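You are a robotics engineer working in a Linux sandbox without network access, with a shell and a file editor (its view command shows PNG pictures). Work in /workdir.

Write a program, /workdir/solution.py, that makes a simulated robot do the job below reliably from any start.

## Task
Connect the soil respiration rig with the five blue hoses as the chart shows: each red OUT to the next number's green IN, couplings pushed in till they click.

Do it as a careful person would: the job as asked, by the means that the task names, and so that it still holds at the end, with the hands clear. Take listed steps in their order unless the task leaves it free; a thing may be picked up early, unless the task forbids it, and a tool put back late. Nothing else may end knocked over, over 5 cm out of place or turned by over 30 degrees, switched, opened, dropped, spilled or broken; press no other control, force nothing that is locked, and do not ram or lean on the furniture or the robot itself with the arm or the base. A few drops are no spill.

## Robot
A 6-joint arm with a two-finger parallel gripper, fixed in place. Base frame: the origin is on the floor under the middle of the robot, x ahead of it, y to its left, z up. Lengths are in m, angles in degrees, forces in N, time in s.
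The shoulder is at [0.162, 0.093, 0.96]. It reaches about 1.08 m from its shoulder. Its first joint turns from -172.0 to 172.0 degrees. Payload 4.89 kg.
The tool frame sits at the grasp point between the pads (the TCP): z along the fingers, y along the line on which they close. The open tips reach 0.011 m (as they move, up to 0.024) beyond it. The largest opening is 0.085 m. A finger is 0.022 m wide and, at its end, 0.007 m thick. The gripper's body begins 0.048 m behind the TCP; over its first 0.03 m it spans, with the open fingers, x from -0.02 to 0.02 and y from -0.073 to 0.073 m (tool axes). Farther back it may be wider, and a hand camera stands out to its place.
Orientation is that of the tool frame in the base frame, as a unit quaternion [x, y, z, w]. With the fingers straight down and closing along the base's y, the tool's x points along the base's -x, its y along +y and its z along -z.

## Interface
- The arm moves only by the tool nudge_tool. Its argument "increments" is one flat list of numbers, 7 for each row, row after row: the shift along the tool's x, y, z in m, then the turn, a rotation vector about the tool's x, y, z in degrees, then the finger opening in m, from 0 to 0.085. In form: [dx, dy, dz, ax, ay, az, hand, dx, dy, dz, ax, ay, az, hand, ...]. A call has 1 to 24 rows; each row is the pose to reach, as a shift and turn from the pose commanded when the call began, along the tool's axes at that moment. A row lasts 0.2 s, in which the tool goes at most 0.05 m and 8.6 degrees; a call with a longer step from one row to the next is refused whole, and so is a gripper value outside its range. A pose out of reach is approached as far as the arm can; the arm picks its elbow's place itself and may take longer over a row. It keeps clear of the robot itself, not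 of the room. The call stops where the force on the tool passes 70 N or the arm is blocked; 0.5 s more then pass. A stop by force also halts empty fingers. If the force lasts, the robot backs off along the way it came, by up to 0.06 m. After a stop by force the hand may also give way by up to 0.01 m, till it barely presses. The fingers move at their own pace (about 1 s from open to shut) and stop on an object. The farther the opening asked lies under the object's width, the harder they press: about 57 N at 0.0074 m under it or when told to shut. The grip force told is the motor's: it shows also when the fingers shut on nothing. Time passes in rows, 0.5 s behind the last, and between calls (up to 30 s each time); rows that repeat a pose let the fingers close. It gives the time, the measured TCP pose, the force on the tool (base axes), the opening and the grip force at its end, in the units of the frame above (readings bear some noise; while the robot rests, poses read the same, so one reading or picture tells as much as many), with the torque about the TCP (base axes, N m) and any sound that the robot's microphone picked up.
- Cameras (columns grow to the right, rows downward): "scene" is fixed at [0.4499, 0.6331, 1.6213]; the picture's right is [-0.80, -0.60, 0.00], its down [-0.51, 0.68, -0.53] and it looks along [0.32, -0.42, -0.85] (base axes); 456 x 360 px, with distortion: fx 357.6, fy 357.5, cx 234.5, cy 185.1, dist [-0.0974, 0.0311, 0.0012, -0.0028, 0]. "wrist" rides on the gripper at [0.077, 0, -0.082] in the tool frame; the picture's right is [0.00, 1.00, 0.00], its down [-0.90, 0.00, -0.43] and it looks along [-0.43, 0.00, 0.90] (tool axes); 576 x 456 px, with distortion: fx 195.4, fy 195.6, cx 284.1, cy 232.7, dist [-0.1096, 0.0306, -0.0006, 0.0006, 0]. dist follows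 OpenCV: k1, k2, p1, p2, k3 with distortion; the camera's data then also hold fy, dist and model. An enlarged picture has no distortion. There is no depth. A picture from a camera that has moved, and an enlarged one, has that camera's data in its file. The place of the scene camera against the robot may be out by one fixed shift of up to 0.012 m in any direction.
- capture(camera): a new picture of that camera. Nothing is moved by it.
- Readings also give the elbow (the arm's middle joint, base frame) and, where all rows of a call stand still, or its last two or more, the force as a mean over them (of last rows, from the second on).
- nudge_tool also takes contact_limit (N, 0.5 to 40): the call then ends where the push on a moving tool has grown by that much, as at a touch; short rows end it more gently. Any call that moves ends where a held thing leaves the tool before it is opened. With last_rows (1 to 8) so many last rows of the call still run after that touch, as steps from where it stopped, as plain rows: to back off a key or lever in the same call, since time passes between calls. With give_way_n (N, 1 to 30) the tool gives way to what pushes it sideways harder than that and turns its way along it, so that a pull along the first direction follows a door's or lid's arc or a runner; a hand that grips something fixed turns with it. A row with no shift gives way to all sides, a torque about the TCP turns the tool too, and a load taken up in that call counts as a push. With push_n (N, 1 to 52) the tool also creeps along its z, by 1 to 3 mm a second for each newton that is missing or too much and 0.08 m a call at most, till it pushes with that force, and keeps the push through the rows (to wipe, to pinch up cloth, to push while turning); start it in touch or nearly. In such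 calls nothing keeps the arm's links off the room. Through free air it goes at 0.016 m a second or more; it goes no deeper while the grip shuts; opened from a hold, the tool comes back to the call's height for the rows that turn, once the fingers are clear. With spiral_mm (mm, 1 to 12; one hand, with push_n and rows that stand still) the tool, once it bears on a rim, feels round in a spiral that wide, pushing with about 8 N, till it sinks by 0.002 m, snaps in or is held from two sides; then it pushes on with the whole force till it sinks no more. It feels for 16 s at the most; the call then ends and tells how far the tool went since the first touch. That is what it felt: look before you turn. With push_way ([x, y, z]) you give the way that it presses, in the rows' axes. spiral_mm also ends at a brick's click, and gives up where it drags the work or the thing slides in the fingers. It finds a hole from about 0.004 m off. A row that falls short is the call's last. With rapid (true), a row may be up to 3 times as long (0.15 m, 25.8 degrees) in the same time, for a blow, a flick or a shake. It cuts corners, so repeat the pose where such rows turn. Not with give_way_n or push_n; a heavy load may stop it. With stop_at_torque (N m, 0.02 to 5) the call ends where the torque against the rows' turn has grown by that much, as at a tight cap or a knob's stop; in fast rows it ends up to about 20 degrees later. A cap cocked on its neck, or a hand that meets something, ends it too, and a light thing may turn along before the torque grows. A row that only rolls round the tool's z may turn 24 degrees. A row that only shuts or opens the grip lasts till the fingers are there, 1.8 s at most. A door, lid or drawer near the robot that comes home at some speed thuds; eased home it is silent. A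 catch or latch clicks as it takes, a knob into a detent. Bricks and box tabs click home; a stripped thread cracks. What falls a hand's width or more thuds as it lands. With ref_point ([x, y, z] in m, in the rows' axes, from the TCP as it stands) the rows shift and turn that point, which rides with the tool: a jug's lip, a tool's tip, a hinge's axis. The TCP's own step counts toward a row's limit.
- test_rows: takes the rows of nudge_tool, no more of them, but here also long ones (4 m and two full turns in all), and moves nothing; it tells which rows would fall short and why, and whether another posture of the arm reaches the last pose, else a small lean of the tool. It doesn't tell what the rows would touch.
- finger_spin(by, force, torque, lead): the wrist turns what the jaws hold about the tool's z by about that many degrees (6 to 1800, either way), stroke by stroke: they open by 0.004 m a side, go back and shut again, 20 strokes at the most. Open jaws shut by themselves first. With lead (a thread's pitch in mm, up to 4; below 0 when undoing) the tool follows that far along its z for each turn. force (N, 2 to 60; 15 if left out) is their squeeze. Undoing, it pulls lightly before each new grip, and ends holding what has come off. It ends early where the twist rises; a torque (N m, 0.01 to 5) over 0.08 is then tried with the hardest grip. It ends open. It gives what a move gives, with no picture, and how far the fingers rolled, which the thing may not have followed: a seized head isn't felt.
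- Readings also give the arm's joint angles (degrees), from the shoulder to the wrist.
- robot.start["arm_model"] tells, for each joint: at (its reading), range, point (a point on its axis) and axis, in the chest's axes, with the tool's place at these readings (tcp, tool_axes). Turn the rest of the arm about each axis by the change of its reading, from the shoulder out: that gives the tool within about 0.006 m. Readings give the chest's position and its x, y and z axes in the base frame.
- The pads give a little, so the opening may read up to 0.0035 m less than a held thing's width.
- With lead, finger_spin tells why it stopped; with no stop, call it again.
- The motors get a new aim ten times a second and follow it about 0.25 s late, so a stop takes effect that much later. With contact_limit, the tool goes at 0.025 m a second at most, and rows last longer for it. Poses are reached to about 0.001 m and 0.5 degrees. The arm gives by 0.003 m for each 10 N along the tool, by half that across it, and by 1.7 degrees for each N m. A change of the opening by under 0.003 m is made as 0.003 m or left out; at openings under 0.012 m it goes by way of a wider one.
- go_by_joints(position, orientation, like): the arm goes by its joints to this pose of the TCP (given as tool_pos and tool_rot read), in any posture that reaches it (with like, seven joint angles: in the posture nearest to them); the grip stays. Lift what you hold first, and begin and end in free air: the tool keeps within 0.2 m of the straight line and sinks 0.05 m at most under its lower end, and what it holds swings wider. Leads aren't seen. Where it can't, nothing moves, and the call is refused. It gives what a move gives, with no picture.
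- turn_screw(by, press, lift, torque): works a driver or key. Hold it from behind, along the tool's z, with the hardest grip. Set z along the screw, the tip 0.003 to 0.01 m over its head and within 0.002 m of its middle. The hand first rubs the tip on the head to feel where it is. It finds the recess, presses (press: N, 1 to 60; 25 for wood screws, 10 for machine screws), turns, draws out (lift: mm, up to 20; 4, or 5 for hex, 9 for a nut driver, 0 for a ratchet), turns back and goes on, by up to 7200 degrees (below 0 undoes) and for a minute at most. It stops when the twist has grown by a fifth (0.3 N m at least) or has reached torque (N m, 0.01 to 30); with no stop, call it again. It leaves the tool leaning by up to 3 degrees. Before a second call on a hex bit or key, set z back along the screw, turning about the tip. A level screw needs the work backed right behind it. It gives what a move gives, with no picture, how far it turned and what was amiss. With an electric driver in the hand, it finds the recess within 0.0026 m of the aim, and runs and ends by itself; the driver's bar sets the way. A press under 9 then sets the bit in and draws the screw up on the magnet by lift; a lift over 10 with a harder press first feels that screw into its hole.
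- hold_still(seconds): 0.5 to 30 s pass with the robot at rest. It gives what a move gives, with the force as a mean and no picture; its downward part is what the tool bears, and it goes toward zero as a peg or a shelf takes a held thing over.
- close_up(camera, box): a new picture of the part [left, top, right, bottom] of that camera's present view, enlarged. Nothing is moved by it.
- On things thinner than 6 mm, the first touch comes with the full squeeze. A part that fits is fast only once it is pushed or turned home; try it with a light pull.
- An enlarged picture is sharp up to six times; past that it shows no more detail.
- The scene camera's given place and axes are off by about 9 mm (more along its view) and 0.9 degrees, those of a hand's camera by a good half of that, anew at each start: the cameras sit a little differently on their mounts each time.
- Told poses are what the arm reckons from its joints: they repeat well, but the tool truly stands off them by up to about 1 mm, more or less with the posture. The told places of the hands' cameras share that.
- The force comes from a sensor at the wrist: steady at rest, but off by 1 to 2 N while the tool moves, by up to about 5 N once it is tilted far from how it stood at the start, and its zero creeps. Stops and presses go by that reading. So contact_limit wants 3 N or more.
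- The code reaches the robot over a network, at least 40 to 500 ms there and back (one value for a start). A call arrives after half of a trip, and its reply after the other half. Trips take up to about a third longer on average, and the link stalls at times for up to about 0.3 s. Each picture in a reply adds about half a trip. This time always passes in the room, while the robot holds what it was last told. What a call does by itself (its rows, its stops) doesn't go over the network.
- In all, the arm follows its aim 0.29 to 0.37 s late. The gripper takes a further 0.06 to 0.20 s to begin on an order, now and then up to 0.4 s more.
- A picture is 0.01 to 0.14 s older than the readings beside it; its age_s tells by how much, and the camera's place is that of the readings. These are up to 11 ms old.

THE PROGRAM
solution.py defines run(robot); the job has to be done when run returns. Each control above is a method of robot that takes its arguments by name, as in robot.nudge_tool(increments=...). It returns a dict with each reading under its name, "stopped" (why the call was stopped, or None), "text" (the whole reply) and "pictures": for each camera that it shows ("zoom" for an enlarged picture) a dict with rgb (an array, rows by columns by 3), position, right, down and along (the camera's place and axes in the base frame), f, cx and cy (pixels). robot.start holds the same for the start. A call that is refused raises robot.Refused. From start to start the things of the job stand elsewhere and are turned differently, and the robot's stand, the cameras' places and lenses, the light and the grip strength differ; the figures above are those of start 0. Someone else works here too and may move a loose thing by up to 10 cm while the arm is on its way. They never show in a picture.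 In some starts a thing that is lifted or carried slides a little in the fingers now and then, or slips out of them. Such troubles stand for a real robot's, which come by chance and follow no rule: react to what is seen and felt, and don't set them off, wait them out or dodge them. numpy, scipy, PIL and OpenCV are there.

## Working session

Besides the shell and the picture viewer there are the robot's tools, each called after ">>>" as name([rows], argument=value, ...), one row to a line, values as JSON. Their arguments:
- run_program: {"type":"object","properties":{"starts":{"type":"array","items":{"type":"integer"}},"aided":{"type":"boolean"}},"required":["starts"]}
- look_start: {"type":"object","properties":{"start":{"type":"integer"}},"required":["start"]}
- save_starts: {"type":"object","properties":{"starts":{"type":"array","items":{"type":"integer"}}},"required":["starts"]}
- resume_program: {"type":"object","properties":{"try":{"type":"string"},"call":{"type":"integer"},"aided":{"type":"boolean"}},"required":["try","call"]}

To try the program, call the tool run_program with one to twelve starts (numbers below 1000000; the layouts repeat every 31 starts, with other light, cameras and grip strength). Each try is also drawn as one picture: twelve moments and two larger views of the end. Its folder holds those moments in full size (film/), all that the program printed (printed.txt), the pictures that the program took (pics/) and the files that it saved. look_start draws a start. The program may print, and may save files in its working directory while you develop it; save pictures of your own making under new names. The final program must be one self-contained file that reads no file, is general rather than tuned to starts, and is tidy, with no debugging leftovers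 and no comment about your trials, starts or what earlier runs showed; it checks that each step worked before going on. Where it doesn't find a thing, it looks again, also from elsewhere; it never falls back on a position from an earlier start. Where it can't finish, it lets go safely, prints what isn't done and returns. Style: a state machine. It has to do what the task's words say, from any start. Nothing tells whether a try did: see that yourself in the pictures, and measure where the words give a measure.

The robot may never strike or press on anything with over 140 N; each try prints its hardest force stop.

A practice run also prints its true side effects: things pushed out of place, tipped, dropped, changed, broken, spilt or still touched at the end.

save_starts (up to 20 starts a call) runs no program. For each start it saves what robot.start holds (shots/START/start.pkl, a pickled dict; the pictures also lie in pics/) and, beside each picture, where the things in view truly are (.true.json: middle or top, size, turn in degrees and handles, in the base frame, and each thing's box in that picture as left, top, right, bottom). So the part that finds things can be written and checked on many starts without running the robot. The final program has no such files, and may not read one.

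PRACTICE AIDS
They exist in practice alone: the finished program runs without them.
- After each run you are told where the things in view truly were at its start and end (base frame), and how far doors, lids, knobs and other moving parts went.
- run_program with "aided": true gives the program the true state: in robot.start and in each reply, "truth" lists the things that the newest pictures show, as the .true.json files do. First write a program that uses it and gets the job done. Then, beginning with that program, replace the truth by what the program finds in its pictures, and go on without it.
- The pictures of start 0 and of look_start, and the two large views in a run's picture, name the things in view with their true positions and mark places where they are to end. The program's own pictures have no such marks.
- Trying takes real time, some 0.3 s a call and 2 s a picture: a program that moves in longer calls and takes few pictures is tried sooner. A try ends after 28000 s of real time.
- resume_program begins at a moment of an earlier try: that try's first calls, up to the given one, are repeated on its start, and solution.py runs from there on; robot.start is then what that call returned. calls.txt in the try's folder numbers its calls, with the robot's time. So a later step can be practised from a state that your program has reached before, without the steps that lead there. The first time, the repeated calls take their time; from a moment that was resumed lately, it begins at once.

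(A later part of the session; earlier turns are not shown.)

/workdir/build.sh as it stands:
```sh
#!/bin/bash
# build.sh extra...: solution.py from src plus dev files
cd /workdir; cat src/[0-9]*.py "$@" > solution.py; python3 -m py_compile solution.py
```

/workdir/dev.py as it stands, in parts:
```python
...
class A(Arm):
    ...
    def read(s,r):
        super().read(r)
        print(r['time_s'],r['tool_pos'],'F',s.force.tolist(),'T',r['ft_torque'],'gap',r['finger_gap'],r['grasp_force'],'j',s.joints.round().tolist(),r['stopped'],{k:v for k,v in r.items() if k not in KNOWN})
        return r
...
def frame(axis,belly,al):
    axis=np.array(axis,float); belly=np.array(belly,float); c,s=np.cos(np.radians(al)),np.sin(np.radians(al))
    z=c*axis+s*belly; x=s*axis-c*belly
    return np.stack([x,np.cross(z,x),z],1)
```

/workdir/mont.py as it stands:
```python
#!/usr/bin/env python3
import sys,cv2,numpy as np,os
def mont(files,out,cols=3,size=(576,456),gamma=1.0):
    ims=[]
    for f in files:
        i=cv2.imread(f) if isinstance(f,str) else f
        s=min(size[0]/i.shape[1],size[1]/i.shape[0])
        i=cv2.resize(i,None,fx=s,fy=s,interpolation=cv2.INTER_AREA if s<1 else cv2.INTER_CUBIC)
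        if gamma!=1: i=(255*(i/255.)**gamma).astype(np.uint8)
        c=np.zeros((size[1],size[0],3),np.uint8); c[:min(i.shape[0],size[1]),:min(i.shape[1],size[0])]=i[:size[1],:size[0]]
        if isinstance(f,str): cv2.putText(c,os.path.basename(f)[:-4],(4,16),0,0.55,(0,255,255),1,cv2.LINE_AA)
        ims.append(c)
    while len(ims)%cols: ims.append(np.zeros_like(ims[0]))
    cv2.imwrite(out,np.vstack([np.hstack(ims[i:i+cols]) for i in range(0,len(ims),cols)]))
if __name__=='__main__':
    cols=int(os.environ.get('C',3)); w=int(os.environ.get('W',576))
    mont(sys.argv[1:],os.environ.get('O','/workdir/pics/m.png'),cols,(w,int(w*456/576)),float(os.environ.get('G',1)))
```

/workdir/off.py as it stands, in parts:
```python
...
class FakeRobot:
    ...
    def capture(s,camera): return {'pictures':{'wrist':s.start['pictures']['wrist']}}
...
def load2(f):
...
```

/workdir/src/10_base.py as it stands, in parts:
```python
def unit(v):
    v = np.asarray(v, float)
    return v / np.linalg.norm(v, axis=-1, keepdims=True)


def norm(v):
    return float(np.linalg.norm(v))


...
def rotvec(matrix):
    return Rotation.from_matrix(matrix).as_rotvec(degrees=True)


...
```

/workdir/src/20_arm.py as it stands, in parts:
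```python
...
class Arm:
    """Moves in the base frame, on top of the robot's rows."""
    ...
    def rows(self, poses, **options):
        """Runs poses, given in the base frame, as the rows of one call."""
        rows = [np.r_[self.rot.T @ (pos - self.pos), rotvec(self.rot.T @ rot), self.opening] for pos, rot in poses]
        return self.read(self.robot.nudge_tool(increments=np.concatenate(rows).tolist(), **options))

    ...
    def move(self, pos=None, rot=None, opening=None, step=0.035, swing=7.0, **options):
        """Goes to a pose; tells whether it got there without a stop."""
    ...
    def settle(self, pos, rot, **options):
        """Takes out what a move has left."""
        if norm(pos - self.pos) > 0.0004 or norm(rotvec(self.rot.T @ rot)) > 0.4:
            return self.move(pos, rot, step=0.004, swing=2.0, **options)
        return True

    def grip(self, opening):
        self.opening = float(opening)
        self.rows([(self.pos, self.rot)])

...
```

View /workdir/runs/015_start10/film.png

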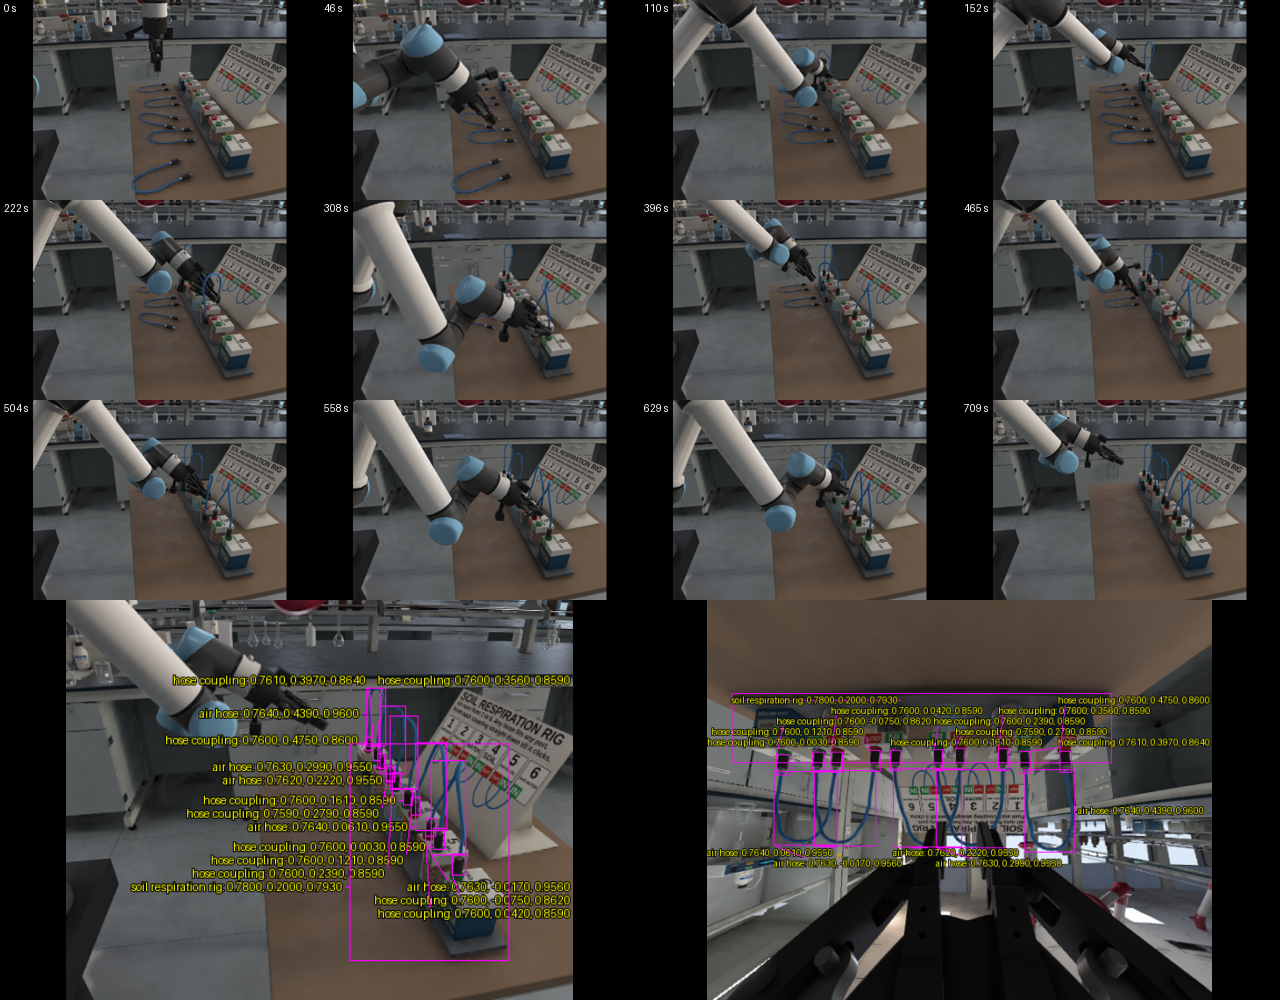

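```bash
cd /workdir && awk 'NR>28 && NR<85' runs/015_start10/calls.txt | tr '\n' ';'; echo; awk 'NR>28 && NR<85' runs/015_start3/calls.txt | tr '\n' ';'
```

```text
29 30.8 s close_up;30 31.1 s close_up;31 32.3 s capture;32 32.6 s capture;33 33.8 s nudge_tool;34 38.7 s nudge_tool;35 43.6 s nudge_tool;36 46.1 s nudge_tool;37 47.8 s nudge_tool;38 48.0 s close_up;39 48.4 s capture;40 48.7 s capture;41 51.1 s nudge_tool;42 52.9 s nudge_tool;43 54.8 s nudge_tool;44 56.9 s nudge_tool;45 59.4 s nudge_tool;46 64.4 s nudge_tool;47 66.9 s nudge_tool;48 70.2 s nudge_tool;49 72.5 s hold_still;50 72.7 s capture;51 73.0 s capture;52 73.4 s capture;53 78.0 s nudge_tool;54 80.4 s nudge_tool;55 82.1 s nudge_tool;56 83.3 s hold_still;57 83.6 s capture;58 84.0 s capture;59 84.3 s close_up;60 84.7 s close_up;61 85.0 s capture;62 86.8 s nudge_tool;63 88.1 s hold_still;64 88.3 s close_up;65 88.6 s capture;66 89.0 s capture;67 90.8 s nudge_tool;68 92.0 s nudge_tool;69 109.8 s nudge_tool;70 111.3 s nudge_tool;71 112.9 s nudge_tool;72 114.4 s nudge_tool;73 115.9 s nudge_tool;74 117.4 s nudge_tool;75 118.9 s nudge_tool;76 120.4 s nudge_tool;77 121.9 s nudge_tool;78 123.4 s nudge_tool;79 124.7 s nudge_tool;80 126.6 s nudge_tool;81 128.5 s nudge_tool;82 128.7 s close_up;83 131.5 s nudge_tool;84 131.7 s close_up;
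29 41.4 s close_up;30 42.2 s close_up;31 43.8 s capture;32 44.7 s capture;33 46.4 s nudge_tool;34 51.5 s nudge_tool;35 56.6 s nudge_tool;36 59.8 s nudge_tool;37 61.9 s nudge_tool;38 62.4 s close_up;39 63.2 s capture;40 63.9 s capture;41 66.4 s nudge_tool;42 68.3 s nudge_tool;43 70.4 s nudge_tool;44 72.8 s nudge_tool;45 75.5 s nudge_tool;46 80.6 s nudge_tool;47 83.8 s nudge_tool;48 87.3 s nudge_tool;49 89.8 s hold_still;50 90.3 s capture;51 91.0 s capture;52 91.7 s capture;53 96.6 s nudge_tool;54 99.4 s nudge_tool;55 101.3 s nudge_tool;56 102.9 s hold_still;57 103.5 s capture;58 104.2 s capture;59 104.9 s close_up;60 105.7 s close_up;61 106.4 s capture;62 108.4 s nudge_tool;63 109.8 s hold_still;64 110.3 s close_up;65 111.1 s capture;66 111.9 s capture;67 114.2 s nudge_tool;68 115.4 s nudge_tool;69 133.4 s nudge_tool;70 135.1 s nudge_tool;71 136.7 s nudge_tool;72 138.4 s nudge_tool;73 140.1 s nudge_tool;74 141.8 s nudge_tool;75 143.5 s nudge_tool;76 145.1 s nudge_tool;77 146.8 s nudge_tool;78 148.5 s nudge_tool;79 150.6 s nudge_tool;80 152.4 s nudge_tool;81 154.3 s nudge_tool;82 154.8 s close_up;83 158.1 s nudge_tool;84 158.6 s close_up;
```

```bash
cd /workdir && cat > /tmp/e1.py <<'EOF'
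def run(robot):
    a=Arm(robot); a.opening=0
    p0=a.pos.copy(); Ri=a.rot.copy(); h=unit(Ri[:,2]*[1,1,0]); l=np.cross(Z,h)
    def show(tag):
        d=(a.pos-p0)*1000; f=a.force; r=a.reply
        T=robot.capture(camera='wrist')['truth']
        t=min([t for t in T if t['name']=='hose coupling'],key=lambda t:norm(t['centre']-a.pos))
        print(tag,'z%.1f h%.1f l%.1f F %.1f %.1f %.1f'%(d[2],d@h,d@l,f[2],f@h,f@l),rotvec(Ri.T@a.rot).round(1),r['ft_torque'],a.gap,r.get('heard'),t['centre'],t['yaw'],t['tilt'],str(r['stopped'])[:30])
    show('start')
    for i in range(18):
        a.rows([(a.pos-0.003*Z,a.rot)]*3); r=a.reply; show('push')
        if r.get('heard') or a.force[2]>58: break
    robot.close_up(camera='wrist',box=[230,210,340,310])
    a.grip(0.024); show('open')
EOF
./build.sh dev.py /tmp/e1.py
```

```text
(no output)
```

>>> resume_program(try="015_start10", call=68, aided=true)

```text
start 10: the program ran to its end; ended at 114 s after 24 calls; force stops 0; side effects: none; picture: runs/016_start10/film.png
truly, at the start (base frame, m): air hose middle [0.568, 0.539, 0.744]; hose coupling middle [0.665, 0.58, 0.748], turned -87.0 degrees; hose coupling middle [0.668, 0.508, 0.748], turned -87.0 degrees; air hose middle [0.587, 0.362, 0.744]; hose coupling middle [0.686, 0.398, 0.748], turned -90.0 degrees; hose coupling middle [0.686, 0.326, 0.748], turned -90.0 degrees; air hose middle [0.549, 0.225, 0.744]; hose coupling middle [0.652, 0.203, 0.748], turned -122.0 degrees; hose coupling middle [0.614, 0.142, 0.748], turned -122.0 degrees; air hose middle [0.58, 0.087, 0.744]; hose coupling middle [0.682, 0.112, 0.748], turned -96.0 degrees; hose coupling middle [0.674, 0.04, 0.748], turned -96.0 degrees; air hose middle [0.506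, -0.116, 0.744]; hose coupling middle [0.592, -0.055, 0.748], turned -75.0 degrees; hose coupling middle [0.611, -0.125, 0.748], turned -75.0 degrees; soil respiration rig middle [0.78, 0.2, 0.793], turned -90.0 degrees
truly, at the end (base frame, m): air hose middle [0.568, 0.539, 0.744]; hose coupling middle [0.665, 0.58, 0.748], turned -87.0 degrees; hose coupling middle [0.668, 0.508, 0.748], turned -87.0 degrees; air hose middle [0.587, 0.362, 0.744]; hose coupling middle [0.686, 0.398, 0.748], turned -90.0 degrees; hose coupling middle [0.686, 0.326, 0.748], turned -90.0 degrees; air hose middle [0.549, 0.225, 0.744]; hose coupling middle [0.652, 0.203, 0.748], turned -122.0 degrees; hose coupling middle [0.614, 0.142, 0.748], turned -122.0 degrees; air hose middle [0.58, 0.087, 0.744]; hose coupling middle [0.682, 0.112, 0.748], turned -96.0 degrees; hose coupling middle [0.674, 0.04, 0.748], turned -96.0 degrees; air hose middle [0.721, 0.441, 0.917]; hose coupling middle [0.76, 0.397, 0.859], turned 134.0 degrees; hose coupling middle [0.723, 0.437, 0.796], turned 134.0 degrees; soil respiration rig middle [0.78, 0.2, 0.793], turned -90.0 degrees
start z0.0 h0.0 l0.0 F 1.1 -2.2 -0.9 [0. 0. 0.] [0.07, 0.05, 0.14] 0.0161 None [0.761, 0.397, 0.875] 134.0 0 None
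push z-3.2 h-0.0 l-0.3 F 1.7 -3.0 0.0 [0. 0. 0.] [-0.01, 0.02, 0.0] 0.0161 None [0.761, 0.397, 0.872] 134.0 0 None
push z-6.0 h-0.1 l0.2 F 2.8 -2.7 0.4 [-0.1 -0.   0. ] [0.02, 0.14, 0.13] 0.0161 None [0.76, 0.397, 0.87] 134.0 1 None
push z-6.7 h-0.5 l0.1 F 7.6 -1.4 0.3 [ 0.  -0.5 -0.1] [0.02, 0.06, 0.04] 0.0161 None [0.76, 0.397, 0.869] 134.0 0 None
push z-7.6 h-0.6 l0.2 F 11.3 -1.8 0.1 [-0.  -0.8 -0.1] [0.17, -0.03, 0.08] 0.0161 None [0.76, 0.397, 0.868] 134.0 0 None
push z-11.0 h-0.9 l0.1 F 12.3 -1.6 0.4 [-0.  -0.8 -0.1] [0.21, -0.09, 0.09] 0.0161 None [0.76, 0.397, 0.865] 134.0 0 None
push z-11.2 h-1.2 l0.1 F 17.2 -1.8 0.5 [ 0.1 -1.2 -0.3] [0.31, -0.12, 0.14] 0.0161 None [0.76, 0.397, 0.865] 134.0 1 None
push z-12.0 h-1.1 l0.1 F 20.4 -1.6 0.8 [-0.  -1.3 -0.3] [0.35, -0.17, 0.11] 0.0161 None [0.76, 0.397, 0.864] 134.0 1 None
push z-12.8 h-1.2 l0.2 F 25.0 -1.8 1.0 [ 0.3 -1.6 -0.2] [0.43, -0.21, 0.16] 0.0161 None [0.76, 0.397, 0.863] 134.0 1 None
push z-12.9 h-1.3 l0.2 F 30.0 -3.6 2.7 [ 0.2 -1.8 -0.3] [0.51, -0.18, 0.21] 0.0161 None [0.76, 0.397, 0.863] 134.0 1 None
push z-17.4 h-1.1 l0.1 F 29.5 -3.0 3.2 [ 0.2 -1.8 -0.2] [0.44, -0.23, 0.12] 0.0161 snap [0.76, 0.397, 0.859] 134.0 1 None
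open z-17.4 h-1.1 l0.1 F 1.7 -2.2 -0.1 [ 0.1 -1.7 -0.3] [0.01, 0.07, 0.04] 0.0245 None [0.76, 0.397, 0.859] 134.0 1 None
```

>>> resume_program(try="015_start3", call=68, aided=true)

```text
start 3: the program ran to its end; ended at 164 s after 40 calls; force stops 1, the hardest at 70 N; side effects: tr rack is still touched; tr hose4 a is still touched; picture: runs/017_start3/film.png
truly, at the start (base frame, m): air hose middle [0.536, 0.449, 0.744]; hose coupling middle [0.633, 0.49, 0.748], turned -87.0 degrees; hose coupling middle [0.637, 0.418, 0.748], turned -87.0 degrees; air hose middle [0.536, 0.276, 0.744]; hose coupling middle [0.639, 0.296, 0.748], turned -99.0 degrees; hose coupling middle [0.628, 0.225, 0.748], turned -99.0 degrees; air hose middle [0.532, 0.099, 0.747]; hose coupling middle [0.621, 0.157, 0.748], turned -76.0 degrees; hose coupling middle [0.634, 0.09, 0.748], turned -74.0 degrees; air hose middle [0.549, 0.023, 0.747]; hose coupling middle [0.645, -0.001, 0.749], turned -124.0 degrees; hose coupling middle [0.626, -0.047, 0.748], turned -114.0 degrees; air hose middle [0.564, -0.151, 0.744]; hose coupling middle [0.661, -0.112, 0.748], turned -88.0 degrees; hose coupling middle [0.663, -0.184, 0.748], turned -88.0 degrees
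truly, at the end (base frame, m): air hose middle [0.536, 0.449, 0.744]; hose coupling middle [0.633, 0.49, 0.748], turned -87.0 degrees; hose coupling middle [0.637, 0.418, 0.748], turned -87.0 degrees; air hose middle [0.536, 0.276, 0.744]; hose coupling middle [0.639, 0.296, 0.748], turned -99.0 degrees; hose coupling middle [0.628, 0.225, 0.748], turned -99.0 degrees; air hose middle [0.532, 0.099, 0.747]; hose coupling middle [0.621, 0.157, 0.748], turned -76.0 degrees; hose coupling middle [0.634, 0.09, 0.748], turned -74.0 degrees; air hose middle [0.549, 0.023, 0.747]; hose coupling middle [0.645, -0.001, 0.749], turned -124.0 degrees; hose coupling middle [0.626, -0.047, 0.748], turned -114.0 degrees; air hose middle [0.722, 0.392, 0.917]; hose coupling middle [0.76, 0.347, 0.859], turned 138.0 degrees; hose coupling middle [0.725, 0.389, 0.796], turned 136.0 degrees; soil respiration rig middle [0.78, 0.15, 0.793], turned -90.0 degrees
start z0.0 h0.0 l0.0 F -1.4 1.6 0.9 [0. 0. 0.] [-0.06, -0.04, -0.09] 0.016 None [0.761, 0.347, 0.873] 137.0 3 None
push z-3.0 h0.1 l0.6 F -0.6 1.7 1.2 [-0.2 -0.1 -0.1] [-0.04, 0.04, -0.05] 0.016 None [0.761, 0.347, 0.87] 137.0 2 None
push z-4.0 h0.0 l0.6 F 3.8 1.8 2.2 [-0.1 -0.2 -0. ] [0.01, 0.0, -0.03] 0.016 None [0.761, 0.347, 0.869] 137.0 2 None
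push z-5.1 h-0.1 l0.5 F 8.3 2.0 2.1 [-0.1 -0.6 -0.2] [0.05, -0.05, -0.02] 0.016 None [0.761, 0.347, 0.868] 137.0 2 None
push z-8.3 h-0.2 l0.6 F 9.7 2.0 2.3 [-0.1 -0.6 -0.2] [0.09, -0.06, -0.01] 0.016 None [0.761, 0.347, 0.865] 137.0 2 None
push z-8.8 h-0.5 l0.6 F 14.3 0.8 3.1 [-0.2 -0.8 -0.2] [0.21, -0.05, 0.06] 0.016 None [0.761, 0.347, 0.865] 137.0 2 None
push z-9.7 h-0.7 l0.6 F 19.5 1.7 2.5 [-0.1 -1.2 -0.4] [0.26, -0.19, 0.03] 0.016 None [0.76, 0.347, 0.864] 137.0 1 None
push z-9.8 h-0.8 l0.4 F 24.1 0.1 4.0 [-0.2 -1.4 -0.4] [0.34, -0.16, 0.07] 0.016 None [0.76, 0.347, 0.864] 137.0 1 None
push z-12.4 h-1.0 l0.6 F 26.3 -0.2 4.3 [-0.3 -1.6 -0.5] [0.35, -0.16, 0.06] 0.016 None [0.76, 0.347, 0.86] 137.0 1 None
push z-15.2 h-1.1 l0.8 F 25.4 1.5 2.8 [-0.1 -1.7 -0.5] [0.33, -0.26, 0.03] 0.016 None [0.76, 0.347, 0.859] 137.0 1 None
push z-15.4 h-1.3 l0.7 F 31.5 -0.1 4.2 [-0.2 -2.1 -0.6] [0.47, -0.31, 0.06] 0.016 None [0.76, 0.347, 0.859] 137.0 0 None
push z-15.6 h-1.4 l0.7 F 35.9 0.2 4.3 [-0.  -2.4 -0.6] [0.54, -0.41, 0.02] 0.016 None [0.76, 0.347, 0.859] 137.0 0 None
push z-17.5 h-1.5 l0.9 F 38.0 1.1 4.5 [-0.2 -2.5 -0.6] [0.63, -0.38, 0.02] 0.016 None [0.76, 0.347, 0.859] 137.0 0 None
push z-17.9 h-1.6 l0.9 F 43.4 0.9 4.7 [-0.3 -2.5 -0.7] [0.6, -0.3, 0.06] 0.016 None [0.76, 0.347, 0.859] 137.0 0 None
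push z-21.5 h-3.7 l0.7 F 44.2 -4.7 5.2 [-0.1 -2.3 -0.7] [0.53, -0.31, 0.08] 0.016 None [0.76, 0.347, 0.859] 137.0 0 None
push z-23.0 h-4.7 l0.7 F 45.8 -8.6 4.8 [-0.  -2.4 -0.8] [0.53, -0.38, 0.09] 0.016 None [0.76, 0.347, 0.859] 138.0 0 None
push z-24.0 h-5.2 l0.6 F 48.6 -9.6 4.1 [-0.1 -2.7 -0.7] [0.64, -0.34, 0.05] 0.016 None [0.76, 0.347, 0.859] 138.0 0 None
push z-24.1 h-5.3 l0.5 F 55.6 -10.1 6.4 [-0.1 -3.  -0.7] [0.67, -0.25, 0.08] 0.016 None [0.76, 0.347, 0.859] 138.0 0 None
push z-24.3 h-5.4 l0.6 F 61.8 -7.8 4.7 [-0.1 -3.2 -0.9] [0.76, -0.32, 0.07] 0.016 None [0.76, 0.347, 0.859] 138.0 0 None
open z-24.6 h-5.7 l-1.0 F 63.5 -9.1 4.3 [ 0.  -3.9 -0.9] [0.01, 0.04, -0.01] 0.0239 None [0.76, 0.347, 0.859] 138.0 1 stopped in row 1: the force on
```

```bash
cd /workdir && cat > /tmp/e1.py <<'EOF'
def run(robot):
    a=Arm(robot); a.opening=0
    p0=a.pos.copy(); Ri=a.rot.copy(); h=unit(Ri[:,2]*[1,1,0]); l=np.cross(Z,h)
    def show(tag):
        d=(a.pos-p0)*1000; f=a.force; r=a.reply
        q=robot.capture(camera='wrist'); T=q['truth']
        t=min([t for t in T if t['name']=='hose coupling'],key=lambda t:norm(t['centre']-a.pos))
        print(tag,'z%.1f h%.1f l%.1f F %.1f %.1f %.1f'%(d[2],d@h,d@l,f[2],f@h,f@l),a.gap,r.get('heard'),q.get('heard'),t['centre'],t['tilt'],str(r['stopped'])[:30])
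        return np.array(t['centre'])
    a.grip(0.022); c=show('open')
    corner=np.array([0.011,0,0.024])
    R=frame(-Z,h,55)
    goal=c+Z*(0.0155+0.002)-R@corner
    a.move(np.r_[a.pos[:2],goal[2]],R,step=0.005); a.move(goal,R,step=0.005); a.settle(goal,R); show('up'); a.grip(0); p0=a.pos.copy(); show('shut')
    robot.close_up(camera='wrist',box=[230,210,340,310])
    for i in range(16):
        a.rows([(a.pos-0.004*Z,a.rot)]*3); r=a.reply; show('push')
        if a.force[2]>55: break
    robot.close_up(camera='wrist',box=[230,210,340,310])
    a.move(a.pos+0.001*Z); show('unload')
    a.grip(0.022); c=show('open')
    # slip force with a deeper grip
    R=frame(-Z,h,45); goal=c+Z*0.0035-R[:,2]*0.0182
    a.move(goal,R,step=0.004,swing=2); a.settle(goal,R); a.grip(0); p0=a.pos.copy(); show('deep')
    robot.close_up(camera='wrist',box=[230,210,340,310])
    for i in range(12):
        a.rows([(a.pos-0.005*Z,a.rot)]*3); r=a.reply; show('push')
        if a.force[2]>55 or a.pos[2]<p0[2]-0.008: break
EOF
./build.sh dev.py /tmp/e1.py
```

```text
(no output)
```

>>> resume_program(try="016_start10", call=12, aided=true)

```text
start 10: the program ran to its end; ended at 72 s after 49 calls; force stops 4, the hardest at 81 N; side effects: tr hose1 a is still touched; picture: runs/018_start10/film.png
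truly, at the start (base frame, m): air hose middle [0.568, 0.539, 0.744]; hose coupling middle [0.665, 0.58, 0.748], turned -87.0 degrees; hose coupling middle [0.668, 0.508, 0.748], turned -87.0 degrees; air hose middle [0.587, 0.362, 0.744]; hose coupling middle [0.686, 0.398, 0.748], turned -90.0 degrees; hose coupling middle [0.686, 0.326, 0.748], turned -90.0 degrees; air hose middle [0.549, 0.225, 0.744]; hose coupling middle [0.652, 0.203, 0.748], turned -122.0 degrees; hose coupling middle [0.614, 0.142, 0.748], turned -122.0 degrees; air hose middle [0.58, 0.087, 0.744]; hose coupling middle [0.682, 0.112, 0.748], turned -96.0 degrees; hose coupling middle [0.674, 0.04, 0.748], turned -96.0 degrees; air hose middle [0.506, -0.116, 0.744]; hose coupling middle [0.592, -0.055, 0.748], turned -75.0 degrees; hose coupling middle [0.611, -0.125, 0.748], turned -75.0 degrees; soil respiration rig middle [0.78, 0.2, 0.793], turned -90.0 degrees
truly, at the end (base frame, m): air hose middle [0.568, 0.539, 0.744]; hose coupling middle [0.665, 0.58, 0.748], turned -87.0 degrees; hose coupling middle [0.668, 0.508, 0.748], turned -87.0 degrees; air hose middle [0.587, 0.363, 0.744]; hose coupling middle [0.686, 0.398, 0.748], turned -91.0 degrees; hose coupling middle [0.686, 0.326, 0.748], turned -90.0 degrees; air hose middle [0.549, 0.225, 0.744]; hose coupling middle [0.652, 0.203, 0.748], turned -122.0 degrees; hose coupling middle [0.614, 0.142, 0.748], turned -122.0 degrees; air hose middle [0.58, 0.087, 0.744]; hose coupling middle [0.682, 0.112, 0.748], turned -96.0 degrees; hose coupling middle [0.674, 0.04, 0.748], turned -96.0 degrees; air hose middle [0.506, -0.116, 0.744]; hose coupling middle [0.592, -0.055, 0.748], turned -75.0 degrees; hose coupling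 middle [0.611, -0.125, 0.748], turned -75.0 degrees; soil respiration rig middle [0.78, 0.2, 0.793], turned -90.0 degrees
open z0.1 h0.0 l0.0 F 1.1 0.7 -0.3 0.0216 None None [0.686, 0.398, 0.748] 90 None
up z-127.9 h-52.9 l-4.3 F -1.7 -2.9 -0.8 0.0216 None None [0.686, 0.398, 0.748] 90 stopped in row 13: the force o
shut z0.0 h0.0 l0.0 F -0.5 -1.6 -0.1 0.0 None None [0.686, 0.398, 0.748] 90 None
push z-1.1 h-0.5 l0.1 F 4.8 -1.5 -0.1 0.0 None None [0.686, 0.398, 0.748] 90 None
push z-1.2 h-0.6 l-0.0 F 11.9 -4.2 -0.5 0.0 None None [0.686, 0.398, 0.748] 90 None
push z-1.3 h-0.8 l-0.1 F 19.5 -4.3 -0.7 0.0 None None [0.686, 0.398, 0.748] 90 None
push z-1.5 h-1.0 l-0.1 F 27.3 -4.3 -1.0 0.0 None None [0.686, 0.398, 0.748] 90 None
push z-1.7 h-0.9 l-0.2 F 34.1 -4.2 -1.1 0.0 None None [0.686, 0.398, 0.748] 90 None
push z-1.9 h-1.1 l-0.2 F 41.3 -4.1 -1.3 0.0 None None [0.686, 0.398, 0.748] 90 None
push z-2.0 h-1.3 l-0.2 F 48.0 -4.1 -1.8 0.0 None None [0.686, 0.398, 0.748] 90 None
push z-2.0 h-1.4 l-0.3 F 55.6 -1.2 -2.0 0.0 None None [0.686, 0.398, 0.748] 90 None
unload z-1.9 h-1.3 l-0.3 F 55.1 -3.3 -2.1 0.0 None None [0.686, 0.398, 0.748] 90 None
open z-2.8 h0.2 l0.3 F 53.2 0.2 1.2 0.0228 None None [0.686, 0.398, 0.748] 90 None
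deep z0.0 h0.0 l0.0 F 0.4 -0.2 0.5 0.0161 None None [0.686, 0.398, 0.748] 90 None
push z0.0 h-0.1 l-0.0 F 9.6 -1.1 -0.4 0.0161 None None [0.686, 0.398, 0.748] 90 None
push z-0.2 h-0.1 l0.1 F 19.6 -2.0 -1.4 0.0161 None None [0.686, 0.398, 0.748] 90 None
push z-0.3 h-0.3 l0.1 F 29.6 -3.1 -2.2 0.0161 None None [0.686, 0.398, 0.748] 90 None
push z-0.4 h-0.5 l0.1 F 38.9 -4.4 -3.1 0.0161 None None [0.686, 0.398, 0.748] 90 None
push z-0.4 h-1.0 l-0.0 F 48.2 -5.6 -3.9 0.0161 None None [0.686, 0.398, 0.748] 90 None
push z-0.5 h-1.1 l-0.0 F 57.8 -6.6 -4.5 0.0161 None None [0.686, 0.398, 0.748] 90 None
```

>>> resume_program(try="016_start10", call=80, aided=true)

```text
start 10: the program ran to its end; ended at 157 s after 53 calls; force stops 1, the hardest at 76 N; side effects: tr rack is still touched; tr hose4 a is still touched; picture: runs/019_start10/film.png
truly, at the start (base frame, m): air hose middle [0.568, 0.539, 0.744]; hose coupling middle [0.665, 0.58, 0.748], turned -87.0 degrees; hose coupling middle [0.668, 0.508, 0.748], turned -87.0 degrees; air hose middle [0.587, 0.362, 0.744]; hose coupling middle [0.686, 0.398, 0.748], turned -90.0 degrees; hose coupling middle [0.686, 0.326, 0.748], turned -90.0 degrees; air hose middle [0.549, 0.225, 0.744]; hose coupling middle [0.652, 0.203, 0.748], turned -122.0 degrees; hose coupling middle [0.614, 0.142, 0.748], turned -122.0 degrees; air hose middle [0.58, 0.087, 0.744]; hose coupling middle [0.682, 0.112, 0.748], turned -96.0 degrees; hose coupling middle [0.674, 0.04, 0.748], turned -96.0 degrees; air hose middle [0.506, -0.116, 0.744]; hose coupling middle [0.592, -0.055, 0.748], turned -75.0 degrees; hose coupling middle [0.611, -0.125, 0.748], turned -75.0 degrees; soil respiration rig middle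 [0.78, 0.2, 0.793], turned -90.0 degrees
truly, at the end (base frame, m): air hose middle [0.568, 0.539, 0.744]; hose coupling middle [0.665, 0.58, 0.748], turned -87.0 degrees; hose coupling middle [0.668, 0.508, 0.748], turned -87.0 degrees; air hose middle [0.587, 0.362, 0.744]; hose coupling middle [0.686, 0.398, 0.748], turned -90.0 degrees; hose coupling middle [0.686, 0.326, 0.748], turned -90.0 degrees; air hose middle [0.549, 0.225, 0.744]; hose coupling middle [0.652, 0.203, 0.748], turned -122.0 degrees; hose coupling middle [0.614, 0.142, 0.748], turned -122.0 degrees; air hose middle [0.58, 0.087, 0.744]; hose coupling middle [0.682, 0.112, 0.748], turned -96.0 degrees; hose coupling middle [0.674, 0.04, 0.748], turned -96.0 degrees; air hose middle [0.725, 0.444, 0.917]; hose coupling middle [0.76, 0.397, 0.859], turned 131.0 degrees; hose coupling middle [0.726, 0.439, 0.796], turned 131.0 degrees; soil respiration rig middle [0.78, 0.2, 0.793], turned -90.0 degrees
open z-0.1 h0.0 l0.0 F 1.7 -1.9 -0.7 0.0223 None None [0.76, 0.397, 0.865] 1 None
up z29.3 h5.9 l-0.3 F 1.3 -1.6 -0.5 0.0223 None None [0.76, 0.397, 0.865] 1 None
shut z0.0 h0.0 l0.0 F 0.8 -1.4 -0.5 0.0089 None None [0.76, 0.397, 0.865] 1 None
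push z-0.1 h-0.3 l0.1 F 7.5 -2.2 -0.1 0.0089 None None [0.76, 0.396, 0.865] 1 None
push z-0.1 h-0.7 l0.0 F 14.3 -2.5 0.3 0.0089 None None [0.76, 0.396, 0.865] 1 None
push z-1.2 h-0.7 l-0.1 F 21.1 -3.4 1.6 0.0089 None None [0.76, 0.396, 0.864] 1 None
push z-2.4 h-0.8 l-0.4 F 27.4 -3.0 2.2 0.0089 None None [0.76, 0.396, 0.863] 2 None
push z-2.6 h-1.2 l-0.2 F 33.1 -2.6 1.7 0.0089 None None [0.76, 0.396, 0.863] 2 None
push z-6.8 h-0.6 l-0.3 F 34.4 -1.8 1.1 0.0089 snap None [0.76, 0.396, 0.859] 1 None
push z-7.2 h-0.5 l0.2 F 40.0 -1.0 2.0 0.0089 None None [0.76, 0.397, 0.859] 1 None
push z-10.0 h-0.6 l0.1 F 42.3 1.0 2.4 0.0089 None None [0.76, 0.397, 0.859] 0 None
push z-10.2 h-0.6 l0.1 F 49.3 1.2 2.6 0.0089 None None [0.76, 0.397, 0.859] 0 None
push z-10.4 h-0.7 l0.3 F 56.8 1.3 2.7 0.0089 None None [0.76, 0.397, 0.859] 0 None
unload z-10.5 h-0.6 l0.2 F 55.3 1.8 2.3 0.0089 None None [0.76, 0.397, 0.859] 0 None
open z-11.9 h-0.1 l0.1 F 53.5 5.5 1.9 0.0223 None None [0.76, 0.397, 0.859] 0 None
deep z0.0 h0.0 l0.0 F 17.3 -1.0 1.4 0.0161 None None [0.76, 0.397, 0.859] 0 None
push z-0.1 h-0.1 l0.1 F 23.1 -3.0 0.8 0.0161 None None [0.76, 0.397, 0.859] 0 None
push z-0.2 h-0.2 l0.1 F 32.2 -3.3 1.3 0.0161 None None [0.76, 0.397, 0.859] 0 None
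push z-0.3 h-0.6 l0.2 F 39.8 -1.2 3.1 0.0161 None None [0.76, 0.397, 0.859] 0 None
push z-2.0 h-0.4 l-0.1 F 45.4 -1.6 3.6 0.0161 None None [0.76, 0.397, 0.859] 0 None
push z-3.8 h-0.6 l0.1 F 50.6 -2.1 4.0 0.0161 None None [0.76, 0.397, 0.859] 0 None
push z-7.7 h-0.8 l0.0 F 53.8 -1.7 4.5 0.0161 None None [0.76, 0.397, 0.859] 0 None
push z-7.8 h-1.1 l-0.1 F 62.7 -0.0 2.8 0.0161 None None [0.76, 0.397, 0.859] 0 None
```

```bash
cd /workdir && cat > /tmp/t.py <<'EOF'
exec(open('/workdir/off.py').read())
ims=[]
for s in (10,3):
    D=load2(f'runs/015_start{s}/d.pkl')
    n=2 if s==10 else 1
    for h in D['hang'][:2*n]: ims+=[v.rgb[...,::-1] for v in h['views']]
    for h in D['hand'][:2]: ims.append(h['view'].rgb[...,::-1])
    for h in D['hover'][:1]: ims+=[v.rgb[...,::-1] for v in h['views']]
    for h in D['near'][:2-(s==3)]: ims+=[v.rgb[...,::-1] for v in h['views']]
mont(ims,'pics/m.png',5,(380,300),0.8)
EOF
python3 /tmp/t.py
```

```text
(no output)
```

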